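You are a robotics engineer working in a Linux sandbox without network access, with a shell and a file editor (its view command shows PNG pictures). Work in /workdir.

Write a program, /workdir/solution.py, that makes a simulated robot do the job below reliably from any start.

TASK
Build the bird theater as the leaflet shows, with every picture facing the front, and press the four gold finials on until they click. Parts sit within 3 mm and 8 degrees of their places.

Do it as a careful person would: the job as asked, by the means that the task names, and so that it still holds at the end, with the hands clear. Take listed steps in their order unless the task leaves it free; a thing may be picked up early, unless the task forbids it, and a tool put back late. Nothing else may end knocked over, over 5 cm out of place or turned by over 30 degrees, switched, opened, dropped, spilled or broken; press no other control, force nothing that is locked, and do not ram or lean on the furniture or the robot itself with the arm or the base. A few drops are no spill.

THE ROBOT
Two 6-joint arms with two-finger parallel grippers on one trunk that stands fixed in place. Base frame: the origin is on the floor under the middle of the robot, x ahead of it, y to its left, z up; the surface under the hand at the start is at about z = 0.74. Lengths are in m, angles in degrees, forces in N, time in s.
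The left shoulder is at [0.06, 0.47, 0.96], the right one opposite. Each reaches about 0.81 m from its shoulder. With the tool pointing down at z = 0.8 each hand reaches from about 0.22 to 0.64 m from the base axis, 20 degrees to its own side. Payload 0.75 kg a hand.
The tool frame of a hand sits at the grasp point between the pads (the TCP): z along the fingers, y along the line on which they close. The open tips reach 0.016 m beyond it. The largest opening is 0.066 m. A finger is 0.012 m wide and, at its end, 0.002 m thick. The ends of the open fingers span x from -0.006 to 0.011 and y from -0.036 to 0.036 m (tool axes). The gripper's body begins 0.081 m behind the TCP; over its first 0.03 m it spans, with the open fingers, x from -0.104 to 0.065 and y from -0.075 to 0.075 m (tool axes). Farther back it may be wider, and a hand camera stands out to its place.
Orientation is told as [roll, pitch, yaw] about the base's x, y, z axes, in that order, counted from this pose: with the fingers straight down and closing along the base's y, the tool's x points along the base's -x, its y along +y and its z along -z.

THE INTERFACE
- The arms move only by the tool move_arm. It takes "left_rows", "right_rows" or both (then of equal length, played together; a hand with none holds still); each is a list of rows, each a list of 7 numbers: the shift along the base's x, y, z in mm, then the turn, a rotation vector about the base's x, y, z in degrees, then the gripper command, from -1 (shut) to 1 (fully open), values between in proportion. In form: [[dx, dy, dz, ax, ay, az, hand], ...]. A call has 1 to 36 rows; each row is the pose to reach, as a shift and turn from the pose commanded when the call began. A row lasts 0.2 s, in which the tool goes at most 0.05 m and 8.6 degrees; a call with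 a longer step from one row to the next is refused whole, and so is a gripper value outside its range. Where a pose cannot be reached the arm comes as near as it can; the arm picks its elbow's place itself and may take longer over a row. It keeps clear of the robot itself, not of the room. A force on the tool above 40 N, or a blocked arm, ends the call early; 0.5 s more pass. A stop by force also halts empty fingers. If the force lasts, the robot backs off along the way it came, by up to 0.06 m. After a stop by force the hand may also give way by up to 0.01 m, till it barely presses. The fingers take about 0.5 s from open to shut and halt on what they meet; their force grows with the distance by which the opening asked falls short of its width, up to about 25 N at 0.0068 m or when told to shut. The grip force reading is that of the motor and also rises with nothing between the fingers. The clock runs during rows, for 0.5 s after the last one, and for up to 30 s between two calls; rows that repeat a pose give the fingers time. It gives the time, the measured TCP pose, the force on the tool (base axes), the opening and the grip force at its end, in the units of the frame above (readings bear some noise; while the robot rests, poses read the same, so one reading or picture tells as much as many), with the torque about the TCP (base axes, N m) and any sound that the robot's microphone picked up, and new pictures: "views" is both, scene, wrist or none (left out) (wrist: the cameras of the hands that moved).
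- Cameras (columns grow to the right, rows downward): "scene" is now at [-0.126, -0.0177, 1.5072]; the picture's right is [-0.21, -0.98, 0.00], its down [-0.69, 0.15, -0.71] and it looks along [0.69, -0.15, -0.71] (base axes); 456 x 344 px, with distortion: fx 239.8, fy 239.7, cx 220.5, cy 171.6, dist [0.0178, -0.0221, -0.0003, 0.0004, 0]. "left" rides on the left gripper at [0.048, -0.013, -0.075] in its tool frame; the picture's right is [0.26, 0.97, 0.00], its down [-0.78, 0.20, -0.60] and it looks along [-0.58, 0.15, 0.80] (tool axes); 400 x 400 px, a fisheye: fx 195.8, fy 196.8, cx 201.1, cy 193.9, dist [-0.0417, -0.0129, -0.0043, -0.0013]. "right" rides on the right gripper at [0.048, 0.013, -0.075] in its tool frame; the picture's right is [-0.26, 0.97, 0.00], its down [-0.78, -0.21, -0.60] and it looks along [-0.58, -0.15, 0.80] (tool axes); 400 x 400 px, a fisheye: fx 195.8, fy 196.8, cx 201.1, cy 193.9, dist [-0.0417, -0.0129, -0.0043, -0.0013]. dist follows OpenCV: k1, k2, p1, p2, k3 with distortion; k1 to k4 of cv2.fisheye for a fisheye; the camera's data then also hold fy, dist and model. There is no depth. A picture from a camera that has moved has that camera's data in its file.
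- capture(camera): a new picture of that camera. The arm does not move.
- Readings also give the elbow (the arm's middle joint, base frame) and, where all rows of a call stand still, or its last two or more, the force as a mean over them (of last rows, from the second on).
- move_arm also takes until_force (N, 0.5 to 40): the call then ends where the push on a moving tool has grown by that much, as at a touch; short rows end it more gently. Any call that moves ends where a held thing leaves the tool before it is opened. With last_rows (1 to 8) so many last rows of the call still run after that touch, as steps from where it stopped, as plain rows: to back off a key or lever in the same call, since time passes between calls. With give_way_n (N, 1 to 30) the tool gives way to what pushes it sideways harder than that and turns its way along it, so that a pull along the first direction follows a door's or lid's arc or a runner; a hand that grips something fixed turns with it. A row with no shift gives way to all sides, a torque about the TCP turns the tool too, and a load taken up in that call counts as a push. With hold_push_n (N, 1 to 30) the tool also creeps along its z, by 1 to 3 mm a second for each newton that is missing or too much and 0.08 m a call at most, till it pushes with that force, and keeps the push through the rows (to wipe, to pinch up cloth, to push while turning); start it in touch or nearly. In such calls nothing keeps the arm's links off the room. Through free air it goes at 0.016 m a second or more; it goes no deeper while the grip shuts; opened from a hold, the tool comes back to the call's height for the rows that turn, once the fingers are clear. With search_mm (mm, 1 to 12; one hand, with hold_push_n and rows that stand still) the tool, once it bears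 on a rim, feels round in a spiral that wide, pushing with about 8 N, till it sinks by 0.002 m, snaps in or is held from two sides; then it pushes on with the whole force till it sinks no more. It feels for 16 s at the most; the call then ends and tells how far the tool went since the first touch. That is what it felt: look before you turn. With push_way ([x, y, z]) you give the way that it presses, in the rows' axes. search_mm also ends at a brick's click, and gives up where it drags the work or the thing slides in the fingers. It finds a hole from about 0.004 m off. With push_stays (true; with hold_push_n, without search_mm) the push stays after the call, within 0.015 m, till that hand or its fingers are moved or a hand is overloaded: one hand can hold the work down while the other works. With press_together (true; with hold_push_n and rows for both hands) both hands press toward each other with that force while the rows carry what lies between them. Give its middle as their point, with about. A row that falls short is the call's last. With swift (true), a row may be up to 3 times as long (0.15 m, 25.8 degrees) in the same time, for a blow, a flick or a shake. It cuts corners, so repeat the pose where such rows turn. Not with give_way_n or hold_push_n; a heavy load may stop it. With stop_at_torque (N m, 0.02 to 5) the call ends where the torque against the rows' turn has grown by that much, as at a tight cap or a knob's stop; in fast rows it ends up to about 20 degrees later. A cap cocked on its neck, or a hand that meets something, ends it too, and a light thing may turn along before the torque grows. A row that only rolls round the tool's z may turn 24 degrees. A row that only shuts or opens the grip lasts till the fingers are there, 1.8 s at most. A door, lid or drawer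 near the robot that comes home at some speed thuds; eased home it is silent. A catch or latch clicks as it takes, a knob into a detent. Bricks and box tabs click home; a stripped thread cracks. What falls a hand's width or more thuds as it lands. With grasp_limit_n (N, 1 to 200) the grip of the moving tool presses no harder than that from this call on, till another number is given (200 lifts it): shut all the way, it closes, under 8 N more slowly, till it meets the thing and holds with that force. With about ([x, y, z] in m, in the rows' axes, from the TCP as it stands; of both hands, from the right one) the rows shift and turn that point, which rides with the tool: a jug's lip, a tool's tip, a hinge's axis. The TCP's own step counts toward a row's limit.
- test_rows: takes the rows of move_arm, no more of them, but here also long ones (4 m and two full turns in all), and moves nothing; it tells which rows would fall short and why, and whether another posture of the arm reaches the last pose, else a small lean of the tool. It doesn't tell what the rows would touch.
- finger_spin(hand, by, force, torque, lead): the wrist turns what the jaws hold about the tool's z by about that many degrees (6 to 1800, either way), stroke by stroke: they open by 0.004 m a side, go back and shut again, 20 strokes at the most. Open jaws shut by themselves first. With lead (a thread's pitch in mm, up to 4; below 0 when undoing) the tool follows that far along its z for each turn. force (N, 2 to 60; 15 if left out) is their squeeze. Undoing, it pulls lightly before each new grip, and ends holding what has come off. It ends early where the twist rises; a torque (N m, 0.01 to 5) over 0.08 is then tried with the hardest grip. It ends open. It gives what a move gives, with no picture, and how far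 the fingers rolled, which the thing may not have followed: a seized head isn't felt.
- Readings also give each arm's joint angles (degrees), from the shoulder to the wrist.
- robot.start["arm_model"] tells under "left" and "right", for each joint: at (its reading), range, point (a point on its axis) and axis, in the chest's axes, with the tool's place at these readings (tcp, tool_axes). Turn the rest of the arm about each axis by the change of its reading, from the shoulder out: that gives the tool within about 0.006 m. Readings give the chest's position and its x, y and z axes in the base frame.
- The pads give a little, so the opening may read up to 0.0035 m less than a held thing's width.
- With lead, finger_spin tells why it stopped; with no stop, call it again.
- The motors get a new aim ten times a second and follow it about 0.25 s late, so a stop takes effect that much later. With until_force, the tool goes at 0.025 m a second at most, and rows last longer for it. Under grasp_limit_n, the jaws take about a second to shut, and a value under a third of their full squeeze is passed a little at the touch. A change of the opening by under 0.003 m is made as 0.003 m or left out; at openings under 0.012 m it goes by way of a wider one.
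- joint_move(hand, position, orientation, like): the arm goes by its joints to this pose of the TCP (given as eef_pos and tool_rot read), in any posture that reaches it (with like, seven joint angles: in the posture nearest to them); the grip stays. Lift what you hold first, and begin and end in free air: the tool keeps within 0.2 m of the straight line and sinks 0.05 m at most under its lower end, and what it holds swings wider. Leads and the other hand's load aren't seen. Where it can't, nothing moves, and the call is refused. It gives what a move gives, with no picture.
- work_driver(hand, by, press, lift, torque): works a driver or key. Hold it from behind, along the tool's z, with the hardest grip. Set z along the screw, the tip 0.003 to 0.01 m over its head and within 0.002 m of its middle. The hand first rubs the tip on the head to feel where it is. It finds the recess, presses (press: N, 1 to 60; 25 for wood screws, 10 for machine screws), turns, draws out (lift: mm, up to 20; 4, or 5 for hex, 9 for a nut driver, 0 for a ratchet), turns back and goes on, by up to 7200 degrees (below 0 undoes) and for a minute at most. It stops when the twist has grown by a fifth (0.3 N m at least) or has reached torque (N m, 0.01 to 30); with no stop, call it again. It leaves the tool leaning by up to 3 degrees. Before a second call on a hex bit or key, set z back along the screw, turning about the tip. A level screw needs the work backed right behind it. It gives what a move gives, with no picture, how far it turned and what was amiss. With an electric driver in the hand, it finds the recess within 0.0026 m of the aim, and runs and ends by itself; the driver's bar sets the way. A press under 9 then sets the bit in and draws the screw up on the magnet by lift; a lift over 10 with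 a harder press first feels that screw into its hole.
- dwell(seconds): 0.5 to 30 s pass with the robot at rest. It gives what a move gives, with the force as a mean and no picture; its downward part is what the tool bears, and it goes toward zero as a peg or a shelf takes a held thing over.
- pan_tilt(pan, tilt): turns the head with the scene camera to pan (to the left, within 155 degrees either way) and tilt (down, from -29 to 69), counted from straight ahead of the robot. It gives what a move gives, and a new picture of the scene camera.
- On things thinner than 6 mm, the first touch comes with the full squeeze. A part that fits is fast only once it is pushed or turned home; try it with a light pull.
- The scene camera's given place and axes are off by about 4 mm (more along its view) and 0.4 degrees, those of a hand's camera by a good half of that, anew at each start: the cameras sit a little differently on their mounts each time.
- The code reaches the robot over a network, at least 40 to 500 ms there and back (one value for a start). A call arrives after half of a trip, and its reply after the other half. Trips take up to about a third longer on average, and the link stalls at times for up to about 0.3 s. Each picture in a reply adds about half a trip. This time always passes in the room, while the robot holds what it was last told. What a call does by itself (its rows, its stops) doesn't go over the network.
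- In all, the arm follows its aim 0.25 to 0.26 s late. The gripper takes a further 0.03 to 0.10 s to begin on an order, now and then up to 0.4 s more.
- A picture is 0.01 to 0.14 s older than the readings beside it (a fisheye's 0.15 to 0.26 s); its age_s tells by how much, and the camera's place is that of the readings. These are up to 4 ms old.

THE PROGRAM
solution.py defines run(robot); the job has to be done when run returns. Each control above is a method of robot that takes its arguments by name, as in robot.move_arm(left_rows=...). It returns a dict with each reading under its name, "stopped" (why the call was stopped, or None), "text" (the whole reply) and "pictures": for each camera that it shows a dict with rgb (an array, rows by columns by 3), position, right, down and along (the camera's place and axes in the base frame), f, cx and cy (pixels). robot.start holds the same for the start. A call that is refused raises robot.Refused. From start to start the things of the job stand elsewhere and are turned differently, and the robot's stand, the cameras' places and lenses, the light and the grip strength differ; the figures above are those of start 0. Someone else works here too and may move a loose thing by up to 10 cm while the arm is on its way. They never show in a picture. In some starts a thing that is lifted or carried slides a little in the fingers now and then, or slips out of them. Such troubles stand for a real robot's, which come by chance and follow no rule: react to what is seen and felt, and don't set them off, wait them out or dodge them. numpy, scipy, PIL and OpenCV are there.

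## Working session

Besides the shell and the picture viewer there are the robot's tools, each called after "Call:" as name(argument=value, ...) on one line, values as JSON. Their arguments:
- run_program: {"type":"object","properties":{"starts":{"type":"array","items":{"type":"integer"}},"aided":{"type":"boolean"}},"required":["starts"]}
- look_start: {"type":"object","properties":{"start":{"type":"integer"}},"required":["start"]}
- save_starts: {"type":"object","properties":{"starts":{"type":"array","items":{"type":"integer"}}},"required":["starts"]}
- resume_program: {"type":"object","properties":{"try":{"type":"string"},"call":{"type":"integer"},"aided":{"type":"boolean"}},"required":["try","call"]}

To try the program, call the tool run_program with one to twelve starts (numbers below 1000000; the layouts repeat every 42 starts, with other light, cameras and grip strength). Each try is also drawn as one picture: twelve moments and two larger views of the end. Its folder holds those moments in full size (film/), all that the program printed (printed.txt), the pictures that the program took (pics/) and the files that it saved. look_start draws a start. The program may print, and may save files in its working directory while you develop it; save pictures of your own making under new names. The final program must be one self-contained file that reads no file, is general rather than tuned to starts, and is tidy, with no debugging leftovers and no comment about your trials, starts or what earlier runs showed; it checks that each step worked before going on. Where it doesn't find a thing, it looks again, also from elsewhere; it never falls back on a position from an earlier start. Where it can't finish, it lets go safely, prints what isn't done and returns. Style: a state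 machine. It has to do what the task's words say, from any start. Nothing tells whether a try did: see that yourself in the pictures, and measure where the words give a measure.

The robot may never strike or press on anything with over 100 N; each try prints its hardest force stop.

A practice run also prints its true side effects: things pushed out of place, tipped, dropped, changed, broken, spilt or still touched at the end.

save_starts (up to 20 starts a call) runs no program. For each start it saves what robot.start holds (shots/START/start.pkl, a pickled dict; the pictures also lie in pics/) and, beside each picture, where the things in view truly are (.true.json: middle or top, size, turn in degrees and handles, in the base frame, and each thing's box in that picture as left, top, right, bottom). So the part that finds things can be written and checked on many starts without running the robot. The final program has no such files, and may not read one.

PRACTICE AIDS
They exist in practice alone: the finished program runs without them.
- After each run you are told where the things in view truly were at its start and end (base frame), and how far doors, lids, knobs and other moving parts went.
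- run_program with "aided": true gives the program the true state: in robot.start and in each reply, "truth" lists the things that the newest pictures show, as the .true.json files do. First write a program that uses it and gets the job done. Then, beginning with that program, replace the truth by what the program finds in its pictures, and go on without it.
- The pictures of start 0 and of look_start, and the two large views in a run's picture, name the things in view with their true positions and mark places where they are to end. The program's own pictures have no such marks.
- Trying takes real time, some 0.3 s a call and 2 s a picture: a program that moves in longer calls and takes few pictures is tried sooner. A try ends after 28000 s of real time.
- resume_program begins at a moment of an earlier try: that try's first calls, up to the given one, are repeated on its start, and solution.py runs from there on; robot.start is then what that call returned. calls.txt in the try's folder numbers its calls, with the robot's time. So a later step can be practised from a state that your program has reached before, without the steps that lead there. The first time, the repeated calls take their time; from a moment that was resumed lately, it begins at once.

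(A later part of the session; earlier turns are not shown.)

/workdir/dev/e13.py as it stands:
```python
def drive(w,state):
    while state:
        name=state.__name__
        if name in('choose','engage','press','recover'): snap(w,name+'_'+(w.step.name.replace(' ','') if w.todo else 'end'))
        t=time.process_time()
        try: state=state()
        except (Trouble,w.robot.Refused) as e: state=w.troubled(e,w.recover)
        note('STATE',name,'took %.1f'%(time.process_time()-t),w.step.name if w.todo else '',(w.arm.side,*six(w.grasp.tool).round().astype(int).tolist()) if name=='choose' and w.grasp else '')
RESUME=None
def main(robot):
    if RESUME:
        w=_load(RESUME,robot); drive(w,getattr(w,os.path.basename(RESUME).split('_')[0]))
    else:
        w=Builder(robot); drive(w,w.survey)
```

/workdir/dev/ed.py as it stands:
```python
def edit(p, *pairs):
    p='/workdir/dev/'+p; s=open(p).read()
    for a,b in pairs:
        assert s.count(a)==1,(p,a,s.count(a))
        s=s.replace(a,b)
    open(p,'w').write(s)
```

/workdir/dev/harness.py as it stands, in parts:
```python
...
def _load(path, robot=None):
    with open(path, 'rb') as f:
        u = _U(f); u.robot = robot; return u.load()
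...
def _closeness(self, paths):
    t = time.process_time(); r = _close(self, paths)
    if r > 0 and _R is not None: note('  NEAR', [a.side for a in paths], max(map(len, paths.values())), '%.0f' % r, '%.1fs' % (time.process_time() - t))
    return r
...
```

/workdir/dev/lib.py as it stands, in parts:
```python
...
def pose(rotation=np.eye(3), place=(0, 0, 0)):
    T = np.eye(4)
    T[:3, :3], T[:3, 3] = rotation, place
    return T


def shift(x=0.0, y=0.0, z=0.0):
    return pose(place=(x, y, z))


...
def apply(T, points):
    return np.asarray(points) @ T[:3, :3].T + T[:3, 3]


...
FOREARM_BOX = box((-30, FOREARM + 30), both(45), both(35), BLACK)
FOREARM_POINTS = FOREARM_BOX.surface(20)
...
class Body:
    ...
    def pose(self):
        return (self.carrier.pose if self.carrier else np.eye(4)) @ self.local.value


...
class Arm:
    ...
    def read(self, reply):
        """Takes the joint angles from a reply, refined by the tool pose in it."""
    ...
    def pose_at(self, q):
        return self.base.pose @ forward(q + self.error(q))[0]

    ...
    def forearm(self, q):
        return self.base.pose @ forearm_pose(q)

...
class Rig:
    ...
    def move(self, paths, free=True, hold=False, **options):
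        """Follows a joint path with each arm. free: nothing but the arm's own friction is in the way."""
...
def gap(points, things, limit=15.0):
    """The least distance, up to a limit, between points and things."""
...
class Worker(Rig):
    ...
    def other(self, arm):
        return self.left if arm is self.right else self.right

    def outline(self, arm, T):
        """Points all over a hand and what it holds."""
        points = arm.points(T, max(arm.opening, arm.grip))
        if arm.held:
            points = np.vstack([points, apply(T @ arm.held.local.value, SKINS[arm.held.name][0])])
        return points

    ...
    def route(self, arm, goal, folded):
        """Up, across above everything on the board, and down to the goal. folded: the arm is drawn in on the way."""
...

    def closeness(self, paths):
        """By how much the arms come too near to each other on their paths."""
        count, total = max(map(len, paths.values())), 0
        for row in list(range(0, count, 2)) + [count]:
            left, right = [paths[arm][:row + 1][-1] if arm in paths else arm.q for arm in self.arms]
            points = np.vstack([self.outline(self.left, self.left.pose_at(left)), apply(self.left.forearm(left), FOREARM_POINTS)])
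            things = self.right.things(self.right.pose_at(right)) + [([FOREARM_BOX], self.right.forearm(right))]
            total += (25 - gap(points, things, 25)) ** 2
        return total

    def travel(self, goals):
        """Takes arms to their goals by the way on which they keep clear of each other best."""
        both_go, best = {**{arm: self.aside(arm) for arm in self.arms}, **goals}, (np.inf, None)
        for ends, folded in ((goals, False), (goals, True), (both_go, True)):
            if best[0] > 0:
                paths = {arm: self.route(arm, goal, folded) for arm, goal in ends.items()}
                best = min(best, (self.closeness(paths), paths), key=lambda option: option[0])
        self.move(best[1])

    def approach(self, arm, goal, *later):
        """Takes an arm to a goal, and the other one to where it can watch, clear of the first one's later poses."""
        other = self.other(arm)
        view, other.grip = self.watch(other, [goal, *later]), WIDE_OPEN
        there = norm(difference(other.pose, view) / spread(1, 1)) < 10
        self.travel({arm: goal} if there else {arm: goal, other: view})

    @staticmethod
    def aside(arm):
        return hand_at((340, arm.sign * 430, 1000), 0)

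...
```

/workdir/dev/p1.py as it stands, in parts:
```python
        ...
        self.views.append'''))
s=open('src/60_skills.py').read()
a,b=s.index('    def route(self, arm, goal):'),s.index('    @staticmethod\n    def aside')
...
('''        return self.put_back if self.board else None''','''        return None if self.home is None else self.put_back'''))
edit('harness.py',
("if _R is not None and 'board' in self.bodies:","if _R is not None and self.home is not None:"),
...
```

```bash
cd /workdir/dev; export OMP_NUM_THREADS=1; cat > p2.py <<'E'
from ed import edit
s=open('src/60_skills.py').read()
a,b=s.index('    def closeness(self, paths):'),s.index('    def approach(self')
s=s[:a]+'''    def closeness(self, paths):
        """By how much the arms come too near to each other on their paths."""
        count, total = max(map(len, paths.values())), 0
        for row in list(range(0, count, 2)) + [count]:
            left, right = [([arm.q] + paths[arm])[:row + 1][-1] for arm in self.arms]
            points = np.vstack([self.outline(self.left, self.left.pose_at(left)), apply(self.left.forearm(left), FOREARM_POINTS)])
            things = self.right.things(self.right.pose_at(right)) + [([FOREARM_BOX], self.right.forearm(right))]
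            total += (25 - gap(points, things, 25)) ** 2
        return total

    def ways(self, goals):
        """Paths for both arms, the quickest first: an arm may go folded, wait for the other one or step aside."""
        left, right = [[[]] * (arm not in goals) + [self.route(arm, goals.get(arm, self.aside(arm)), folded)
                                                    for folded in (False, True)] for arm in self.arms]
        ways = [([self.left.q] * len(b) * (first is self.right) + a, [self.right.q] * len(a) * (first is self.left) + b)
                for a in left for b in right for first in [None] + self.arms * bool(a and b)]
        return [dict(zip(self.arms, way)) for way in sorted(ways, key=lambda way: len(way[0]) + len(way[1]))]

    def travel(self, goals):
        """Takes arms to their goals by the quickest way on which they keep clear of each other."""
        best = np.inf, None
        for paths in self.ways(goals):
            if best[0] > 0:
                best = min(best, (self.closeness(paths), paths), key=lambda option: option[0])
        self.move({arm: path for arm, path in best[1].items() if path})

'''+s[b:]
open('src/60_skills.py','w').write(s)
edit('harness.py',("[a.side for a in paths], max(map(len, paths.values())),","[len(p) for p in paths.values()],"))
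E
python p2.py; ./mk e13.py; cat > t34.py <<'E'
from lib import *
from lib import _load
import glob,time
for f in sorted(glob.glob('/workdir/runs/024_start115/snap/press*'))+sorted(glob.glob('/workdir/runs/024_start115/snap/recover*'))[:3]:
    w=_load(f); print(f[-24:],[a.pose[:3,3].round() for a in w.arms])
    both={a:w.aside(a) for a in w.arms}
    for ends in (both,{w.left:both[w.left]},{w.right:shift(z=-20)@w.right.pose}):
        t=time.time(); W=w.ways(ends); t=time.time()-t
        print('  %.1fs'%t,[([len(x) for x in p.values()],round(w.closeness(p))) for p in W])
E
python t34.py
```

```text
ap/press_finial2_416.pkl [array([249., -67., 860.]), array([358., -48., 923.])]
  0.2s [([28, 16], 0), ([28, 23], 396), ([35, 16], 0), ([35, 23], 348), ([44, 16], 0), ([51, 16], 0), ([28, 44], 3933), ([51, 23], 5), ([28, 51], 3933), ([58, 23], 5), ([35, 51], 0), ([35, 58], 0)]
  0.1s [([28, 0], 3933), ([35, 0], 0), ([28, 16], 0), ([28, 23], 396), ([35, 16], 0), ([35, 23], 348), ([44, 16], 0), ([51, 16], 0), ([28, 44], 3933), ([51, 23], 5), ([28, 51], 3933), ([58, 23], 5), ([35, 51], 0), ([35, 58], 0)]
  0.1s [([0, 3], 0), ([0, 23], 45), ([28, 3], 3735), ([31, 3], 3632), ([35, 3], 8), ([38, 3], 0), ([28, 23], 396), ([35, 23], 348), ([28, 31], 3933), ([35, 38], 0), ([51, 23], 3677), ([28, 51], 3933), ([58, 23], 45), ([35, 58], 0)]
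ap/press_finial2_421.pkl [array([331.,  14., 941.]), array([365., -49., 929.])]
  0.1s [([20, 16], 1882), ([20, 23], 2541), ([27, 16], 1495), ([27, 23], 1788), ([36, 16], 1869), ([20, 36], 3692), ([43, 16], 1869), ([20, 43], 3692), ([43, 23], 3018), ([27, 43], 2065), ([50, 23], 3018), ([27, 50], 2065)]
  0.1s [([20, 0], 3692), ([27, 0], 2065), ([20, 16], 1882), ([20, 23], 2541), ([27, 16], 1495), ([27, 23], 1788), ([36, 16], 1869), ([20, 36], 3692), ([43, 16], 1869), ([20, 43], 3692), ([43, 23], 3018), ([27, 43], 2065), ([50, 23], 3018), ([27, 50], 2065)]
  0.1s [([0, 3], 3680), ([0, 23], 7055), ([20, 3], 4001), ([23, 3], 5642), ([27, 3], 2662), ([30, 3], 4676), ([20, 23], 3692), ([20, 23], 2541), ([27, 23], 1788), ([27, 30], 2065), ([20, 43], 3692), ([43, 23], 9017), ([50, 23], 8051), ([27, 50], 2065)]
ap/press_finial4_539.pkl [array([248., -68., 857.]), array([355., -49., 918.])]
  0.1s [([28, 16], 0), ([28, 23], 565), ([35, 16], 0), ([35, 23], 540), ([44, 16], 0), ([51, 16], 0), ([28, 44], 4388), ([51, 23], 31), ([28, 51], 4388), ([58, 23], 31), ([35, 51], 0), ([35, 58], 0)]
  0.1s [([28, 0], 4388), ([35, 0], 0), ([28, 16], 0), ([28, 23], 565), ([35, 16], 0), ([35, 23], 540), ([44, 16], 0), ([51, 16], 0), ([28, 44], 4388), ([51, 23], 31), ([28, 51], 4388), ([58, 23], 31), ([35, 51], 0), ([35, 58], 0)]
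  0.1s [([0, 3], 0), ([0, 23], 76), ([28, 3], 4232), ([31, 3], 4064), ([35, 3], 51), ([38, 3], 18), ([28, 23], 565), ([35, 23], 540), ([28, 31], 4388), ([35, 38], 0), ([51, 23], 4140), ([28, 51], 4388), ([58, 23], 94), ([35, 58], 0)]
/recover_finial2_417.pkl [array([332.,  13., 931.]), array([359., -48., 925.])]
  0.1s [([20, 16], 2873), ([20, 23], 3068), ([28, 16], 2223), ([28, 23], 2778), ([36, 16], 2800), ([20, 36], 4794), ([44, 16], 2800), ([20, 43], 4794), ([43, 23], 3713), ([28, 44], 3096), ([51, 23], 3713), ([28, 51], 3096)]
  0.1s [([20, 0], 4794), ([28, 0], 3096), ([20, 16], 2873), ([20, 23], 3068), ([28, 16], 2223), ([28, 23], 2778), ([36, 16], 2800), ([20, 36], 4794), ([44, 16], 2800), ([20, 43], 4794), ([43, 23], 3713), ([28, 44], 3096), ([51, 23], 3713), ([28, 51], 3096)]
  0.1s [([0, 3], 4747), ([0, 23], 8556), ([20, 3], 4879), ([23, 3], 6743), ([28, 3], 3795), ([31, 3], 6320), ([20, 23], 4794), ([20, 23], 3068), ([28, 23], 2778), ([28, 31], 3096), ([20, 43], 4794), ([43, 23], 10552), ([51, 23], 10129), ([28, 51], 3096)]
/recover_finial2_422.pkl [array([353.,  84., 976.]), array([364., -48., 930.])]
  0.1s [([16, 16], 1162), ([16, 23], 1541), ([24, 16], 964), ([24, 23], 1325), ([16, 32], 1504), ([32, 16], 1286), ([16, 39], 1504), ([40, 16], 1286), ([39, 23], 1946), ([24, 40], 1385), ([47, 23], 1946), ([24, 47], 1385)]
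  0.1s [([16, 0], 1504), ([24, 0], 1385), ([16, 16], 1162), ([16, 23], 1541), ([24, 16], 964), ([24, 23], 1325), ([16, 32], 1504), ([32, 16], 1286), ([16, 39], 1504), ([40, 16], 1286), ([39, 23], 1946), ([24, 40], 1385), ([47, 23], 1946), ([24, 47], 1385)]
  0.1s [([0, 3], 2443), ([16, 3], 1234), ([19, 3], 2509), ([0, 23], 3913), ([24, 3], 1297), ([27, 3], 2442), ([16, 19], 1504), ([16, 23], 1541), ([24, 23], 1325), ([24, 27], 1385), ([16, 39], 1504), ([39, 23], 3980), ([47, 23], 3912), ([24, 47], 1385)]
/recover_finial2_444.pkl [array([ 331.,  428., 1021.]), array([357., -42., 915.])]
  0.2s [([3, 21], 0), ([3, 24], 0), ([9, 21], 0), ([3, 29], 0), ([3, 32], 0), ([9, 29], 0), ([9, 30], 0), ([24, 21], 0), ([9, 38], 0), ([30, 21], 0), ([32, 29], 0), ([38, 29], 0)]
  0.1s [([3, 0], 0), ([9, 0], 0), ([3, 21], 0), ([3, 24], 0), ([9, 21], 0), ([3, 29], 0), ([3, 32], 0), ([9, 29], 0), ([9, 30], 0), ([24, 21], 0), ([9, 38], 0), ([30, 21], 0), ([32, 29], 0), ([38, 29], 0)]
  0.1s [([0, 5], 0), ([3, 5], 0), ([3, 8], 0), ([8, 5], 0), ([9, 5], 0), ([14, 5], 0), ([9, 14], 0), ([0, 31], 0), ([3, 31], 0), ([3, 34], 0), ([9, 31], 0), ([9, 40], 0), ([34, 31], 0), ([40, 31], 0)]
```

Call:
run_program(starts=[122,106,115,128,129,130,132,134,135,137,138,139], aided=true)

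```text
start 122: the program ran to its end; ended at 1314 s after 519 calls; force stops 0; side effects: none; picture: runs/025_start122/film.png
truly, at the start (base frame, m): grooved wall middle [0.616, 0.32, 0.793], turned -180.0 degrees; grooved wall middle [0.425, -0.314, 0.793], turned 90.0 degrees; sky card middle [0.59, 0.185, 0.796], turned -90.0 degrees; green hedge card middle [0.53, 0.32, 0.796], turned -90.0 degrees; yellow leaf card middle [0.485, 0.185, 0.796], turned -90.0 degrees; brown leaf card middle [0.405, 0.32, 0.796], turned -90.0 degrees; red curtain card middle [0.379, 0.185, 0.797], turned -90.0 degrees; robin cutout middle [0.385, -0.114, 0.785], turned -90.0 degrees; purple flower cutout middle [0.385, -0.175, 0.78], turned -90.0 degrees; fern cutout middle [0.385, -0.235, 0.778], turned -90.0 degrees; theater roof middle [0.56, -0.18, 0.761], turned -90.0 degrees; gold finial middle [0.454, -0.088, 0.758], turned 115.0 degrees; gold finial middle [0.447, -0.153, 0.761], turned -90.0 degrees; gold finial middle [0.465, -0.21, 0.758], turned 105.0 degrees; gold finial middle [0.447, -0.249, 0.761], turned -90.0 degrees; theater floor middle [0.495, 0.02, 0.807], turned -90.0 degrees
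truly, at the end (base frame, m): grooved wall middle [0.483, 0.085, 0.807], turned -90.0 degrees; grooved wall middle [0.483, -0.048, 0.807], turned 90.0 degrees; yellow leaf card middle [0.483, 0.018, 0.806], turned -90.0 degrees; brown leaf card middle [0.462, 0.018, 0.806], turned -90.0 degrees; red curtain card middle [0.442, 0.017, 0.806], turned -90.0 degrees; fern cutout middle [0.451, -0.011, 0.778], turned -90.0 degrees; theater roof middle [0.483, 0.019, 0.861], turned -90.0 degrees; gold finial middle [0.427, -0.048, 0.865], turned 97.0 degrees; gold finial middle [0.538, 0.085, 0.865], turned -146.0 degrees; gold finial middle [0.537, -0.049, 0.865], turned -81.0 degrees; gold finial middle [0.428, 0.086, 0.865], turned -59.0 degrees

start 106: the program ran to its end; ended at 1623 s after 618 calls; force stops 0; side effects: none; picture: runs/025_start106/film.png
truly, at the start (base frame, m): grooved wall middle [0.516, 0.22, 0.793], turned -180.0 degrees; grooved wall middle [0.325, -0.414, 0.793], turned 90.0 degrees; sky card middle [0.49, 0.085, 0.796], turned -90.0 degrees; green hedge card middle [0.43, 0.22, 0.796], turned -90.0 degrees; yellow leaf card middle [0.385, 0.085, 0.796], turned -90.0 degrees; brown leaf card middle [0.305, 0.22, 0.796], turned -90.0 degrees; red curtain card middle [0.279, 0.085, 0.797], turned -90.0 degrees; robin cutout middle [0.285, -0.214, 0.785], turned -90.0 degrees; purple flower cutout middle [0.285, -0.275, 0.78], turned -90.0 degrees; fern cutout middle [0.285, -0.335, 0.778], turned -90.0 degrees; theater roof middle [0.46, -0.28, 0.761], turned -90.0 degrees; gold finial middle [0.357, -0.196, 0.758], turned 8.0 degrees; gold finial middle [0.346, -0.271, 0.758], turned -113.0 degrees; gold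 finial middle [0.36, -0.308, 0.758], turned -145.0 degrees; gold finial middle [0.347, -0.349, 0.761], turned -90.0 degrees; theater floor middle [0.395, -0.08, 0.807], turned -90.0 degrees
truly, at the end (base frame, m): grooved wall middle [0.387, -0.009, 0.807], turned -90.0 degrees; grooved wall middle [0.387, -0.142, 0.807], turned 90.0 degrees; brown leaf card middle [0.366, -0.076, 0.806], turned -90.0 degrees; red curtain card middle [0.346, -0.076, 0.806], turned -90.0 degrees; fern cutout middle [0.355, -0.105, 0.778], turned -90.0 degrees; theater roof middle [0.387, -0.076, 0.861], turned -90.0 degrees; gold finial middle [0.331, -0.142, 0.865], turned 116.0 degrees; gold finial middle [0.441, -0.143, 0.865], turned -94.0 degrees; gold finial middle [0.332, -0.008, 0.865], turned -171.0 degrees; gold finial middle [0.442, -0.009, 0.865], turned 23.0 degrees; theater floor middle [0.386, -0.076, 0.807], turned -90.0 degrees; theater project board middle [0.386, -0.076, 0.755], turned -90.0 degrees
Trouble: the finial 4 is not in its place

start 115: the program ran to its end; ended at 1297 s after 542 calls; force stops 0; side effects: none; picture: runs/025_start115/film.png
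truly, at the start (base frame, m): grooved wall middle [0.666, 0.17, 0.793], turned -180.0 degrees; grooved wall middle [0.475, -0.464, 0.793], turned 90.0 degrees; sky card middle [0.64, 0.035, 0.796], turned -90.0 degrees; green hedge card middle [0.58, 0.17, 0.796], turned -90.0 degrees; yellow leaf card middle [0.535, 0.035, 0.796], turned -90.0 degrees; brown leaf card middle [0.455, 0.17, 0.796], turned -90.0 degrees; red curtain card middle [0.429, 0.035, 0.797], turned -90.0 degrees; robin cutout middle [0.435, -0.264, 0.785], turned -90.0 degrees; purple flower cutout middle [0.435, -0.325, 0.78], turned -90.0 degrees; fern cutout middle [0.435, -0.385, 0.778], turned -90.0 degrees; theater roof middle [0.61, -0.33, 0.761], turned -90.0 degrees; gold finial middle [0.483, -0.253, 0.758], turned -78.0 degrees; gold finial middle [0.497, -0.303, 0.761], turned -90.0 degrees; gold finial middle [0.497, -0.351, 0.761], turned -90.0 degrees; gold finial middle [0.497, -0.399, 0.761], turned -90.0 degrees; theater floor middle [0.545, -0.13, 0.807], turned -90.0 degrees
truly, at the end (base frame, m): grooved wall middle [0.532, -0.064, 0.807], turned -90.0 degrees; grooved wall middle [0.532, -0.196, 0.807], turned 90.0 degrees; yellow leaf card middle [0.532, -0.131, 0.806], turned -90.0 degrees; brown leaf card middle [0.511, -0.129, 0.806], turned -90.0 degrees; red curtain card middle [0.49, -0.13, 0.806], turned -90.0 degrees; theater roof middle [0.532, -0.129, 0.861], turned -90.0 degrees; gold finial middle [0.476, -0.196, 0.865], turned -142.0 degrees; gold finial middle [0.477, -0.062, 0.865], turned -61.0 degrees; gold finial middle [0.586, -0.196, 0.865], turned -78.0 degrees; folded yellow t-shirt middle [0.186, 0.734, 0.77], turned 1.0 degrees; folded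 yellow t-shirt middle [0.192, 0.74, 0.75], turned -1.0 degrees; theater floor middle [0.532, -0.129, 0.807], turned -90.0 degrees; theater project board middle [0.531, -0.129, 0.755], turned -90.0 degrees

start 128: the program ran to its end; ended at 1372 s after 519 calls; force stops 0; side effects: none; picture: runs/025_start128/film.png
truly, at the start (base frame, m): grooved wall middle [0.566, 0.27, 0.793], turned -180.0 degrees; grooved wall middle [0.375, -0.364, 0.793], turned 90.0 degrees; sky card middle [0.54, 0.135, 0.796], turned -90.0 degrees; green hedge card middle [0.48, 0.27, 0.796], turned -90.0 degrees; yellow leaf card middle [0.435, 0.135, 0.796], turned -90.0 degrees; brown leaf card middle [0.355, 0.27, 0.796], turned -90.0 degrees; red curtain card middle [0.329, 0.135, 0.797], turned -90.0 degrees; robin cutout middle [0.335, -0.164, 0.785], turned -90.0 degrees; purple flower cutout middle [0.335, -0.225, 0.78], turned -90.0 degrees; fern cutout middle [0.335, -0.285, 0.778], turned -90.0 degrees; theater roof middle [0.51, -0.23, 0.761], turned -90.0 degrees; gold finial middle [0.397, -0.155, 0.761], turned -90.0 degrees; gold finial middle [0.397, -0.203, 0.761], turned -90.0 degrees; gold finial middle [0.397, -0.251, 0.761], turned -90.0 degrees; gold finial middle [0.38, -0.303, 0.758], turned -36.0 degrees; theater floor middle [0.445, -0.03, 0.807], turned -90.0 degrees
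truly, at the end (base frame, m): grooved wall middle [0.433, 0.035, 0.807], turned -90.0 degrees; grooved wall middle [0.433, -0.098, 0.807], turned 90.0 degrees; brown leaf card middle [0.412, -0.031, 0.806], turned -90.0 degrees; red curtain card middle [0.391, -0.032, 0.806], turned -90.0 degrees; fern cutout middle [0.401, -0.061, 0.778], turned -90.0 degrees; theater roof middle [0.432, -0.032, 0.861], turned -90.0 degrees; gold finial middle [0.488, 0.036, 0.865], turned -140.0 degrees; gold finial middle [0.488, -0.098, 0.865], turned -84.0 degrees; gold finial middle [0.378, 0.036, 0.865], turned -78.0 degrees; gold finial middle [0.378, -0.098, 0.865], turned -98.0 degrees

start 129: the program ran to its end; ended at 1249 s after 518 calls; force stops 0; side effects: none; picture: runs/025_start129/film.png
truly, at the start (base frame, m): grooved wall middle [0.616, 0.22, 0.793], turned -180.0 degrees; grooved wall middle [0.425, -0.414, 0.793], turned 90.0 degrees; sky card middle [0.59, 0.085, 0.796], turned -90.0 degrees; green hedge card middle [0.53, 0.22, 0.796], turned -90.0 degrees; yellow leaf card middle [0.485, 0.085, 0.796], turned -90.0 degrees; brown leaf card middle [0.405, 0.22, 0.796], turned -90.0 degrees; red curtain card middle [0.379, 0.085, 0.797], turned -90.0 degrees; robin cutout middle [0.385, -0.214, 0.785], turned -90.0 degrees; purple flower cutout middle [0.385, -0.275, 0.78], turned -90.0 degrees; fern cutout middle [0.385, -0.335, 0.778], turned -90.0 degrees; theater roof middle [0.559, -0.297, 0.761], turned -170.0 degrees; gold finial middle [0.447, -0.205, 0.761], turned -90.0 degrees; gold finial middle [0.447, -0.253, 0.761], turned -90.0 degrees; gold finial middle [0.447, -0.301, 0.761], turned -90.0 degrees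; gold finial middle [0.447, -0.349, 0.761], turned -90.0 degrees; theater floor middle [0.495, -0.08, 0.807], turned -90.0 degrees
truly, at the end (base frame, m): grooved wall middle [0.484, -0.016, 0.807], turned -91.0 degrees; grooved wall middle [0.483, -0.148, 0.807], turned 90.0 degrees; brown leaf card middle [0.463, -0.081, 0.806], turned -90.0 degrees; red curtain card middle [0.441, -0.082, 0.806], turned -90.0 degrees; theater roof middle [0.483, -0.081, 0.861], turned -91.0 degrees; gold finial middle [0.538, -0.015, 0.865], turned -144.0 degrees; gold finial middle [0.428, -0.015, 0.865], turned -49.0 degrees; gold finial middle [0.538, -0.149, 0.865], turned -84.0 degrees; gold finial middle [0.428, -0.149, 0.865], turned -67.0 degrees

start 130: the program ran to its end; ended at 1269 s after 512 calls; force stops 0; side effects: none; picture: runs/025_start130/film.png
truly, at the start (base frame, m): grooved wall middle [0.616, 0.32, 0.793], turned -180.0 degrees; grooved wall middle [0.425, -0.314, 0.793], turned 90.0 degrees; sky card middle [0.59, 0.185, 0.796], turned -90.0 degrees; green hedge card middle [0.53, 0.32, 0.796], turned -90.0 degrees; yellow leaf card middle [0.485, 0.185, 0.796], turned -90.0 degrees; brown leaf card middle [0.405, 0.32, 0.796], turned -90.0 degrees; red curtain card middle [0.379, 0.185, 0.797], turned -90.0 degrees; robin cutout middle [0.385, -0.114, 0.785], turned -90.0 degrees; purple flower cutout middle [0.385, -0.175, 0.78], turned -90.0 degrees; fern cutout middle [0.385, -0.235, 0.778], turned -90.0 degrees; theater roof middle [0.56, -0.18, 0.761], turned -90.0 degrees; gold finial middle [0.447, -0.105, 0.761], turned -90.0 degrees; gold finial middle [0.447, -0.153, 0.761], turned -90.0 degrees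; gold finial middle [0.429, -0.217, 0.758], turned -166.0 degrees; gold finial middle [0.447, -0.249, 0.761], turned -90.0 degrees; theater floor middle [0.495, 0.02, 0.807], turned -90.0 degrees
truly, at the end (base frame, m): grooved wall middle [0.482, 0.084, 0.807], turned -91.0 degrees; grooved wall middle [0.482, -0.048, 0.807], turned 90.0 degrees; brown leaf card middle [0.461, 0.019, 0.806], turned -91.0 degrees; red curtain card middle [0.44, 0.019, 0.806], turned -90.0 degrees; theater roof middle [0.481, 0.018, 0.861], turned -90.0 degrees; gold finial middle [0.427, 0.086, 0.865], turned -88.0 degrees; gold finial middle [0.426, -0.048, 0.865], turned -50.0 degrees; gold finial middle [0.536, -0.049, 0.865], turned -100.0 degrees

start 132: the program ran to its end; ended at 1390 s after 570 calls; force stops 0; side effects: none; picture: runs/025_start132/film.png
truly, at the start (base frame, m): grooved wall middle [0.566, 0.27, 0.793], turned -180.0 degrees; grooved wall middle [0.375, -0.364, 0.793], turned 90.0 degrees; sky card middle [0.54, 0.135, 0.796], turned -90.0 degrees; green hedge card middle [0.48, 0.27, 0.796], turned -90.0 degrees; yellow leaf card middle [0.435, 0.135, 0.796], turned -90.0 degrees; brown leaf card middle [0.355, 0.27, 0.796], turned -90.0 degrees; red curtain card middle [0.329, 0.135, 0.797], turned -90.0 degrees; robin cutout middle [0.335, -0.164, 0.785], turned -90.0 degrees; purple flower cutout middle [0.335, -0.225, 0.78], turned -90.0 degrees; fern cutout middle [0.335, -0.285, 0.778], turned -90.0 degrees; theater roof middle [0.51, -0.23, 0.761], turned -90.0 degrees; gold finial middle [0.382, -0.165, 0.758], turned 165.0 degrees; gold finial middle [0.397, -0.203, 0.761], turned -90.0 degrees; gold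 finial middle [0.397, -0.251, 0.761], turned -90.0 degrees; gold finial middle [0.397, -0.299, 0.761], turned -90.0 degrees; theater floor middle [0.445, -0.03, 0.807], turned -90.0 degrees
truly, at the end (base frame, m): grooved wall middle [0.432, 0.035, 0.807], turned -90.0 degrees; grooved wall middle [0.431, -0.098, 0.807], turned 90.0 degrees; brown leaf card middle [0.411, -0.033, 0.806], turned -90.0 degrees; red curtain card middle [0.39, -0.032, 0.806], turned -90.0 degrees; theater roof middle [0.431, -0.032, 0.861], turned -90.0 degrees; gold finial middle [0.375, -0.098, 0.865], turned -67.0 degrees; gold finial middle [0.486, 0.035, 0.865], turned -150.0 degrees; gold finial middle [0.376, 0.036, 0.865], turned -42.0 degrees; gold finial middle [0.485, -0.099, 0.865], turned -68.0 degrees
Trouble: stopped in row 8 (right hand): the held thing left the tool; the commanded pose is now the measured one

start 134: the program ran to its end; ended at 1332 s after 524 calls; force stops 0; side effects: none; picture: runs/025_start134/film.png
truly, at the start (base frame, m): grooved wall middle [0.616, 0.32, 0.793], turned -180.0 degrees; grooved wall middle [0.425, -0.314, 0.793], turned 90.0 degrees; sky card middle [0.59, 0.185, 0.796], turned -90.0 degrees; green hedge card middle [0.53, 0.32, 0.796], turned -90.0 degrees; yellow leaf card middle [0.485, 0.185, 0.796], turned -90.0 degrees; brown leaf card middle [0.405, 0.32, 0.796], turned -90.0 degrees; red curtain card middle [0.379, 0.185, 0.797], turned -90.0 degrees; robin cutout middle [0.385, -0.114, 0.785], turned -90.0 degrees; purple flower cutout middle [0.385, -0.175, 0.78], turned -90.0 degrees; fern cutout middle [0.385, -0.235, 0.778], turned -90.0 degrees; theater roof middle [0.56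, -0.18, 0.761], turned -90.0 degrees; gold finial middle [0.447, -0.105, 0.761], turned -90.0 degrees; gold finial middle [0.461, -0.152, 0.758], turned 135.0 degrees; gold finial middle [0.447, -0.201, 0.761], turned -90.0 degrees; gold finial middle [0.447, -0.249, 0.761], turned -90.0 degrees; theater floor middle [0.495, 0.02, 0.807], turned -90.0 degrees
truly, at the end (base frame, m): grooved wall middle [0.484, 0.084, 0.807], turned -90.0 degrees; grooved wall middle [0.483, -0.049, 0.807], turned 90.0 degrees; yellow leaf card middle [0.483, 0.018, 0.806], turned -90.0 degrees; brown leaf card middle [0.463, 0.017, 0.806], turned -90.0 degrees; red curtain card middle [0.442, 0.017, 0.806], turned -90.0 degrees; theater roof middle [0.483, 0.017, 0.861], turned -90.0 degrees; gold finial middle [0.539, 0.085, 0.865], turned -157.0 degrees; gold finial middle [0.428, -0.049, 0.865], turned -34.0 degrees; gold finial middle [0.429, 0.085, 0.865], turned -67.0 degrees; gold finial middle [0.538, -0.049, 0.865], turned -84.0 degrees
Trouble: stopped in row 7 (right hand): the held thing left the tool; the commanded pose is now the measured one

start 135: the program ran to its end; ended at 1188 s after 507 calls; force stops 0; side effects: none; picture: runs/025_start135/film.png
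truly, at the start (base frame, m): grooved wall middle [0.616, 0.17, 0.793], turned -180.0 degrees; grooved wall middle [0.425, -0.464, 0.793], turned 90.0 degrees; sky card middle [0.59, 0.035, 0.796], turned -90.0 degrees; green hedge card middle [0.53, 0.17, 0.796], turned -90.0 degrees; yellow leaf card middle [0.485, 0.035, 0.796], turned -90.0 degrees; brown leaf card middle [0.405, 0.17, 0.796], turned -90.0 degrees; red curtain card middle [0.379, 0.035, 0.797], turned -90.0 degrees; robin cutout middle [0.385, -0.264, 0.785], turned -90.0 degrees; purple flower cutout middle [0.385, -0.325, 0.78], turned -90.0 degrees; fern cutout middle [0.385, -0.385, 0.778], turned -90.0 degrees; theater roof middle [0.56, -0.33, 0.761], turned -90.0 degrees; gold finial middle [0.447, -0.255, 0.761], turned -90.0 degrees; gold finial middle [0.447, -0.303, 0.761], turned -90.0 degrees; gold finial middle [0.447, -0.351, 0.761], turned -90.0 degrees; gold finial middle [0.447, -0.399, 0.761], turned -90.0 degrees; theater floor middle [0.495, -0.13, 0.807], turned -90.0 degrees
truly, at the end (base frame, m): grooved wall middle [0.484, -0.064, 0.807], turned -90.0 degrees; grooved wall middle [0.483, -0.197, 0.807], turned 90.0 degrees; yellow leaf card middle [0.484, -0.13, 0.806], turned -90.0 degrees; brown leaf card middle [0.463, -0.131, 0.806], turned -90.0 degrees; red curtain card middle [0.442, -0.131, 0.806], turned -90.0 degrees; fern cutout middle [0.45, -0.16, 0.778], turned -90.0 degrees; theater roof middle [0.484, -0.131, 0.861], turned -90.0 degrees; gold finial middle [0.539, -0.064, 0.865], turned -142.0 degrees; gold finial middle [0.429, -0.063, 0.865], turned -67.0 degrees; gold finial middle [0.539, -0.198, 0.865], turned -97.0 degrees; gold finial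 middle [0.429, -0.197, 0.865], turned -76.0 degrees; theater floor middle [0.484, -0.131, 0.807], turned -90.0 degrees; theater project board middle [0.483, -0.13, 0.755], turned -90.0 degrees; folded yellow t-shirt middle [0.136, 0.734, 0.77], turned 1.0 degrees

start 137: the program ran to its end; ended at 1291 s after 542 calls; force stops 0; side effects: none; picture: runs/025_start137/film.png
truly, at the start (base frame, m): grooved wall middle [0.566, 0.22, 0.793], turned -180.0 degrees; grooved wall middle [0.375, -0.414, 0.793], turned 90.0 degrees; sky card middle [0.54, 0.085, 0.796], turned -90.0 degrees; green hedge card middle [0.48, 0.22, 0.796], turned -90.0 degrees; yellow leaf card middle [0.435, 0.085, 0.796], turned -90.0 degrees; brown leaf card middle [0.355, 0.22, 0.796], turned -90.0 degrees; red curtain card middle [0.329, 0.085, 0.797], turned -90.0 degrees; robin cutout middle [0.335, -0.214, 0.785], turned -90.0 degrees; purple flower cutout middle [0.335, -0.275, 0.78], turned -90.0 degrees; fern cutout middle [0.335, -0.335, 0.778], turned -90.0 degrees; theater roof middle [0.51, -0.28, 0.761], turned -90.0 degrees; gold finial middle [0.397, -0.205, 0.761], turned -90.0 degrees; gold finial middle [0.389, -0.265, 0.758], turned 150.0 degrees; gold finial middle [0.397, -0.301, 0.761], turned -90.0 degrees; theater floor middle [0.445, -0.08, 0.807], turned -90.0 degrees; theater project board middle [0.445, -0.08, 0.755], turned -90.0 degrees
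truly, at the end (base frame, m): grooved wall middle [0.434, -0.015, 0.807], turned -91.0 degrees; grooved wall middle [0.432, -0.147, 0.807], turned 90.0 degrees; brown leaf card middle [0.413, -0.081, 0.806], turned -91.0 degrees; red curtain card middle [0.391, -0.081, 0.806], turned -91.0 degrees; theater roof middle [0.434, -0.08, 0.861], turned -90.0 degrees; gold finial middle [0.489, -0.014, 0.865], turned -159.0 degrees; gold finial middle [0.487, -0.148, 0.865], turned -42.0 degrees; gold finial middle [0.379, -0.013, 0.865], turned -101.0 degrees; gold finial middle [0.377, -0.147, 0.865], turned 158.0 degrees; theater floor middle [0.433, -0.08, 0.807], turned -90.0 degrees
Trouble: the wall 2 is stuck

start 138: the program ran to its end; ended at 1533 s after 581 calls; force stops 0; side effects: none; picture: runs/025_start138/film.png
truly, at the start (base frame, m): grooved wall middle [0.616, 0.37, 0.793], turned -180.0 degrees; grooved wall middle [0.425, -0.264, 0.793], turned 90.0 degrees; sky card middle [0.59, 0.235, 0.796], turned -90.0 degrees; green hedge card middle [0.53, 0.37, 0.796], turned -90.0 degrees; yellow leaf card middle [0.485, 0.235, 0.796], turned -90.0 degrees; brown leaf card middle [0.405, 0.37, 0.796], turned -90.0 degrees; red curtain card middle [0.379, 0.235, 0.797], turned -90.0 degrees; robin cutout middle [0.385, -0.064, 0.785], turned -90.0 degrees; purple flower cutout middle [0.385, -0.125, 0.78], turned -90.0 degrees; fern cutout middle [0.385, -0.185, 0.778], turned -90.0 degrees; theater roof middle [0.56, -0.13, 0.761], turned -90.0 degrees; gold finial middle [0.447, -0.055, 0.761], turned -90.0 degrees; gold finial middle [0.447, -0.103, 0.761], turned -90.0 degrees; gold finial middle [0.447, -0.151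, 0.761], turned -90.0 degrees; gold finial middle [0.447, -0.199, 0.761], turned -90.0 degrees; theater floor middle [0.495, 0.07, 0.807], turned -90.0 degrees
truly, at the end (base frame, m): grooved wall middle [0.484, 0.134, 0.807], turned -91.0 degrees; grooved wall middle [0.483, 0.002, 0.807], turned 89.0 degrees; yellow leaf card middle [0.483, 0.067, 0.806], turned -91.0 degrees; brown leaf card middle [0.463, 0.067, 0.806], turned -91.0 degrees; red curtain card middle [0.441, 0.069, 0.806], turned -91.0 degrees; fern cutout middle [0.452, 0.038, 0.778], turned -91.0 degrees; theater roof middle [0.484, 0.067, 0.861], turned -90.0 degrees; gold finial middle [0.538, 0.001, 0.865], turned -87.0 degrees; gold finial middle [0.429, 0.136, 0.865], turned -70.0 degrees; gold finial middle [0.428, 0.002, 0.865], turned -81.0 degrees
Trouble: the red card does not sit right
Trouble: the red card does not sit right

start 139: the program ran to its end; ended at 1223 s after 523 calls; force stops 0; side effects: none; picture: runs/025_start139/film.png
truly, at the start (base frame, m): grooved wall middle [0.666, 0.37, 0.793], turned -180.0 degrees; grooved wall middle [0.475, -0.264, 0.793], turned 90.0 degrees; sky card middle [0.64, 0.235, 0.796], turned -90.0 degrees; green hedge card middle [0.58, 0.37, 0.796], turned -90.0 degrees; yellow leaf card middle [0.535, 0.235, 0.796], turned -90.0 degrees; brown leaf card middle [0.455, 0.37, 0.796], turned -90.0 degrees; red curtain card middle [0.429, 0.235, 0.797], turned -90.0 degrees; robin cutout middle [0.435, -0.064, 0.785], turned -90.0 degrees; purple flower cutout middle [0.435, -0.125, 0.78], turned -90.0 degrees; fern cutout middle [0.435, -0.185, 0.778], turned -90.0 degrees; theater roof middle [0.61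, -0.13, 0.761], turned -90.0 degrees; gold finial middle [0.497, -0.055, 0.761], turned -90.0 degrees; gold finial middle [0.497, -0.103, 0.761], turned -90.0 degrees; gold finial middle [0.511, -0.134, 0.758], turned -164.0 degrees; gold finial middle [0.497, -0.199, 0.761], turned -90.0 degrees; theater floor middle [0.545, 0.07, 0.807], turned -90.0 degrees
truly, at the end (base frame, m): grooved wall middle [0.532, 0.133, 0.807], turned -90.0 degrees; grooved wall middle [0.53, 0.0, 0.807], turned 89.0 degrees; yellow leaf card middle [0.532, 0.066, 0.806], turned -91.0 degrees; brown leaf card middle [0.511, 0.067, 0.806], turned -91.0 degrees; red curtain card middle [0.489, 0.067, 0.806], turned -91.0 degrees; theater roof middle [0.531, 0.066, 0.861], turned -91.0 degrees; gold finial middle [0.476, 0.134, 0.865], turned -69.0 degrees; gold finial middle [0.475, 0.0, 0.865], turned 159.0 degrees; gold finial middle [0.585, -0.001, 0.865], turned -83.0 degrees
Trouble: stopped in row 9 (right hand): the held thing left the tool; the commanded pose is now the measured one
```

```bash
cd /workdir
cd runs; for s in 132 134 139 106 137 138; do echo == $s; grep -v " look \|SNAP\|FITS\|stops so far" 025_start$s/out.txt | grep -B4 -A9 "TROUBLE" | cut -c1-170 | head -34; done
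```

```text
== 132
[330 806s] STATE fetch took 0.9 roof 
[331 809s]   REPLY stopped in row 8 (right hand): the held thing left the tool; the commanded pose is now the measured one ['stopped in row 8 (right hand): the held thing
[331 809s]   DOUBT
[331 809s]   DOUBT
[331 809s] TROUBLE 1 stopped in row 8 (right hand): the held thing left the tool; the commanded pose is now the measured one
[331 809s] STATE carry took 0.2 roof 
[333 813s] STATE recover took 0.0 roof 
[333 813s] STATE look_again took 0.0 roof 
[347 840s] STATE survey took 2.7 roof 
[347 840s]   FIND roof gain 19229 presence 0.80 [  67.05 -198.94   10.94] x [ 1.   -0.01 -0.  ] z [0. 0. 1.] 2.8s
[347 840s] STATE take_stock took 7.2 roof 
[347 840s] STATE choose took 0.0 roof ('right', 0, 3, 24, -127, 127, 0)
[349 853s]   CONFIRM roof 1.12 err 0.0 0.2 -0.3
[351 856s]   CONFIRM roof 1.05 err 0.1 0.3 -0.4
== 134
[117 314s]   CONFIRM wall 2 0.52 err 0.6 0.7 -0.6
[121 325s]   REPLY stopped in row 7 (right hand): the held thing left the tool; the commanded pose is now the measured one ['stopped in row 7 (right hand): the held thing
[121 325s]   DOUBT
[121 325s]   DOUBT
[121 325s] TROUBLE 1 stopped in row 7 (right hand): the held thing left the tool; the commanded pose is now the measured one
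[121 325s] STATE fetch took 0.8 wall 2 
[123 329s] STATE recover took 0.0 wall 2 
[123 329s] STATE look_again took 0.0 wall 2 
[137 358s] STATE survey took 2.8 wall 2 
[137 358s]   FIND wall 2 gain 6690 presence 0.88 [ -69.48 -333.19   43.02] x [ 1.  0. -0.] z [ 0. -0.  1.] 2.4s
[137 358s] STATE take_stock took 10.7 wall 2 
[137 358s] STATE choose took 0.0 wall 2 ('right', 3, 1, 82, 0, 180, 0)
[139 375s]   CONFIRM wall 2 0.88 err 0.3 0.1 -0.3
[141 378s]   CONFIRM wall 2 0.56 err 0.5 0.0 -0.3
== 139
[120 303s]   guide 5 to 60.5 [-0.62  1.35 59.71 -0.13  0.32  0.04] [1.0, 0.3, 1.6] 15.100000000000001
[121 306s]   REPLY stopped in row 9 (right hand): the held thing left the tool; the commanded pose is now the measured one ['stopped in row 9 (right hand): the held thing
[121 306s]   DOUBT
[121 306s]   DOUBT
[121 306s] TROUBLE 1 stopped in row 9 (right hand): the held thing left the tool; the commanded pose is now the measured one
[121 306s] STATE seat took 0.1 wall 2 
[123 310s] STATE recover took 0.0 wall 2 
[123 310s] STATE look_again took 0.0 wall 2 
[137 336s] STATE survey took 2.8 wall 2 
[137 336s] STATE take_stock took 7.9 wall 2 
[137 336s]   PLACED wall 2 [-0.  -0.4  0.1 -0.1 -0.1 -0. ] err 1.0 -0.4 -0.4
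[137 336s] STATE judge took 0.0 wall 1 
[151 373s] STATE choose took 2.1 wall 1 ('right', 3, 1, 82, 0, 180, 0)
[151 373s] STATE choose took 0.0 wall 1 ('left', -3, 1, 82, -180, 0, 0)
== 106
[532 1382s]   PRESS False calls 3 [[0.9, 1.1, 12.7]]
[532 1382s] STATE seat took 0.2 finial 4 
[533 1383s]   REPLY None ['heard: thud']
[534 1386s] STATE release took 0.0 finial 4 
[536 1386s] TROUBLE 1 the finial 4 is not in its place
[536 1386s] STATE check took 1.8 finial 4 
[538 1392s] STATE recover took 0.0 finial 4 
[538 1392s] STATE look_again took 0.0 finial 4 
[552 1420s] STATE survey took 2.8 finial 4 
[552 1420s]   REFIT -0.33 -0.24 -0.28
[552 1420s]   FIND finial 4 gain 482 presence 0.81 [  -9.7  -125.01    8.29] x [-0.  0. -1.] z [-0.03  1.    0.  ] 4.1s
[552 1420s] STATE take_stock took 6.1 finial 4 
[552 1420s] STATE choose took 0.0 finial 4 ('right', -12, 0, 16, 166, 0, 69)
[556 1437s]   FIND finial 4 gain 851 presence 0.84 [  -9.89 -124.95    8.29] x [-0.  0. -1.] z [-0.08  1.    0.  ] 1.6s
== 137
[111 294s]   guide 6 to 57.7 [ 1.22  0.21 60.91 -0.03  0.   -0.04] [-0.2, -1.8, 1.8] 15.299999999999999
[112 296s]   guide 5 to 44.9 [ 1.1   0.41 50.06 -0.08  0.18  0.16] [0.0, 0.0, 2.6] 15.299999999999999
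[113 304s]   guide 31 to 47.6 [ 1.08 -1.   49.79 -0.13 -0.22  0.05] [-2.9, -2.4, -0.2] 15.299999999999999
[114 306s]   guide 6 to 42.8 [ 0.44  0.11 46.55  0.   -0.11 -0.02] [0.9, 1.1, 0.5] 15.299999999999999
[115 308s] TROUBLE 1 the wall 2 is stuck
[115 308s] STATE seat took 0.3 wall 2 
[116 311s] STATE recover took 0.0 wall 2 
[117 313s]   DOUBT
[119 313s]   HOLD wall 2 [ -0.9  -0.2 -10.7  -1.3   0.2  -0.4] err 0.7 0.3 -0.4
[119 313s] STATE carry took 4.2 wall 2 
[122 320s]   HOLD wall 2 [ -0.9  -0.2 -10.8  -1.1   0.1  -0.3] err 0.1 1.3 -0.3
[123 327s]   guide 7 to 98.5 [ 1.28  0.17 99.62  0.08 -0.23  0.25] [0.7, 0.8, -1.1] 15.299999999999999
[124 334s]   guide 31 to 98.5 [-0.7   1.29 99.97  0.19 -0.07  0.07] [-5.4, -4.2, -1.4] 15.299999999999999
[125 337s]   guide 5 to 94.0 [ 0.53  1.09 95.14  0.2  -0.37  0.06] [1.7, 0.2, 1.9] 15.299999999999999
== 138
[318 863s] STATE release took 0.0 red card 
[320 863s]   REFIT 0.35 0.40 0.37 0.18 0.16 0.16
[320 863s] STATE check took 4.2 red card 
[320 863s]   PLACED red card [-0.3  0.3  5.1 -0.5  0.1 -0.3] BADERR -0.3 1.4 5.1
[320 863s] TROUBLE 1 the red card does not sit right
[320 863s] STATE judge took 0.0 red card 
[320 863s] STATE choose took 0.1 red card ('left', 0, 1, 92, 119, 119, -16)
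[322 871s]   CONFIRM red card 0.59 BADERR -0.3 1.4 5.1
[324 874s]   CONFIRM red card 0.58 BADERR -0.4 1.3 5.1
[328 885s] STATE fetch took 0.9 red card 
[331 889s]   HOLD red card [ 0.9  0.  -4.7  0.2  0.3  0.1] err 0.5 0.3 -0.1
[331 889s] STATE carry took 4.1 red card 
[334 896s]   HOLD red card [ 0.9  0.  -4.8  0.1  0.2  0.1] err 1.2 0.4 -0.6
[336 906s]   guide 7 to 83.5 [-0.27 -0.15 83.13  0.04  0.01 -0.06] [-5.0, 4.4, -2.6] 0.8
--
[346 931s] STATE release took 0.0 red card 
[348 931s]   REFIT 0.23 0.39 0.37 0.16 0.15 0.15
[348 931s] STATE check took 3.8 red card 
[348 931s]   PLACED red card [-0.   0.   5.9 -0.6  0.5 -0.6] BADERR -1.0 1.1 5.9
[348 931s] TROUBLE 2 the red card does not sit right
[348 931s] STATE judge took 0.0 red card 
[348 931s] STATE choose took 0.1 red card ('left', 0, 1, 92, 119, 119, -16)
[350 938s]   CONFIRM red card 0.59 BADERR -1.1 1.2 5.9
[352 942s]   CONFIRM red card 0.56 BADERR -1.1 1.1 5.9
[356 953s] STATE fetch took 0.8 red card 
[359 956s]   HOLD red card [-1.3  0.2 -5.4  0.4  0.1  0. ] err 0.8 0.6 0.0
[359 956s] STATE carry took 4.3 red card 
[362 964s]   HOLD red card [-1.3  0.2 -5.3  0.4  0.2 -0. ] err 0.3 -0.1 0.1
[365 975s]   guide 6 to 83.5 [-0.88  0.42 83.66  0.14 -0.    0.03] [-4.7, 4.8, -1.6] 0.8
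```

```bash
cd /workdir/runs; for f in 025_*/out.txt; do echo $f DOUBT $(grep -c DOUBT $f) NEAR $(grep -c NEAR $f) CLEAR $(grep -c CLEAR $f) BAD $(grep -c BADERR $f) REFIT $(grep -c REFIT $f) BOARD $(grep -c BOARD $f) snaps $(grep -c "heard: snap" $f) thud $(grep -c thud $f) press $(grep -c "STATE press" $f) placed $(grep -c PLACED $f); done; grep -h "heard" 025_*/out.txt | sed 's/^[^R]*//' | sort | uniq -c; grep "CLEAR\|BADERR" 025_*/out.txt | cut -c1-150 | head -30
```

```text
025_start106/out.txt DOUBT 10 NEAR 0 CLEAR 1 BAD 1 REFIT 3 BOARD 1 snaps 4 thud 1 press 3 placed 18
025_start115/out.txt DOUBT 7 NEAR 7 CLEAR 0 BAD 0 REFIT 0 BOARD 1 snaps 4 thud 0 press 3 placed 18
025_start122/out.txt DOUBT 1 NEAR 1 CLEAR 0 BAD 0 REFIT 0 BOARD 1 snaps 4 thud 0 press 3 placed 18
025_start128/out.txt DOUBT 3 NEAR 3 CLEAR 0 BAD 7 REFIT 0 BOARD 1 snaps 4 thud 0 press 2 placed 17
025_start129/out.txt DOUBT 11 NEAR 0 CLEAR 0 BAD 0 REFIT 0 BOARD 1 snaps 4 thud 0 press 3 placed 18
025_start130/out.txt DOUBT 3 NEAR 0 CLEAR 0 BAD 0 REFIT 0 BOARD 1 snaps 4 thud 0 press 2 placed 17
025_start132/out.txt DOUBT 5 NEAR 3 CLEAR 0 BAD 1 REFIT 0 BOARD 1 snaps 4 thud 0 press 3 placed 18
025_start134/out.txt DOUBT 8 NEAR 0 CLEAR 0 BAD 0 REFIT 0 BOARD 1 snaps 4 thud 0 press 1 placed 16
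025_start135/out.txt DOUBT 2 NEAR 0 CLEAR 0 BAD 1 REFIT 1 BOARD 1 snaps 4 thud 0 press 3 placed 18
025_start137/out.txt DOUBT 6 NEAR 0 CLEAR 0 BAD 0 REFIT 0 BOARD 1 snaps 4 thud 0 press 3 placed 18
025_start138/out.txt DOUBT 1 NEAR 0 CLEAR 0 BAD 6 REFIT 2 BOARD 1 snaps 4 thud 0 press 3 placed 20
025_start139/out.txt DOUBT 7 NEAR 7 CLEAR 0 BAD 0 REFIT 1 BOARD 1 snaps 4 thud 0 press 2 placed 17
     48 REPLY None ['heard: snap']
      1 REPLY None ['heard: thud']
025_start106/out.txt:[503 1291s]   CLEAR right things -3@29 of 30
025_start106/out.txt:[519 1332s]   HOLD finial 4 [-0.3  0.1 -4.4 -0.1  2.7  0.1] BADERR -1.9 2.1 -5.9
025_start128/out.txt:[87 246s]   CONFIRM wall 2 0.84 BADERR 4.1 0.2 -0.3
025_start128/out.txt:[89 249s]   CONFIRM wall 2 0.41 BADERR 4.4 0.0 -0.3
025_start128/out.txt:[117 330s]   CONFIRM wall 1 0.81 BADERR -3.8 1.0 -0.6
025_start128/out.txt:[119 334s]   CONFIRM wall 1 0.70 BADERR -4.0 1.0 -0.6
025_start128/out.txt:[194 544s]   CONFIRM green card 1.07 BADERR -4.1 0.6 -0.0
025_start128/out.txt:[252 686s]   CONFIRM brown card 0.90 BADERR -4.1 -1.1 0.3
025_start128/out.txt:[254 689s]   CONFIRM brown card 0.98 BADERR -3.9 -1.2 0.3
025_start132/out.txt:[88 227s]   PLACED robin [-0.2 -0.6 -2.5  0.5 -0.5  0.4] BADERR 3.3 -1.6 -2.9
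025_start135/out.txt:[299 718s]   PLACED red card [-0.6  0.4  4.4 -0.6 -0.1 -0. ] BADERR -0.6 0.6 4.4
025_start138/out.txt:[320 863s]   PLACED red card [-0.3  0.3  5.1 -0.5  0.1 -0.3] BADERR -0.3 1.4 5.1
025_start138/out.txt:[322 871s]   CONFIRM red card 0.59 BADERR -0.3 1.4 5.1
025_start138/out.txt:[324 874s]   CONFIRM red card 0.58 BADERR -0.4 1.3 5.1
025_start138/out.txt:[348 931s]   PLACED red card [-0.   0.   5.9 -0.6  0.5 -0.6] BADERR -1.0 1.1 5.9
025_start138/out.txt:[350 938s]   CONFIRM red card 0.59 BADERR -1.1 1.2 5.9
025_start138/out.txt:[352 942s]   CONFIRM red card 0.56 BADERR -1.1 1.1 5.9
```

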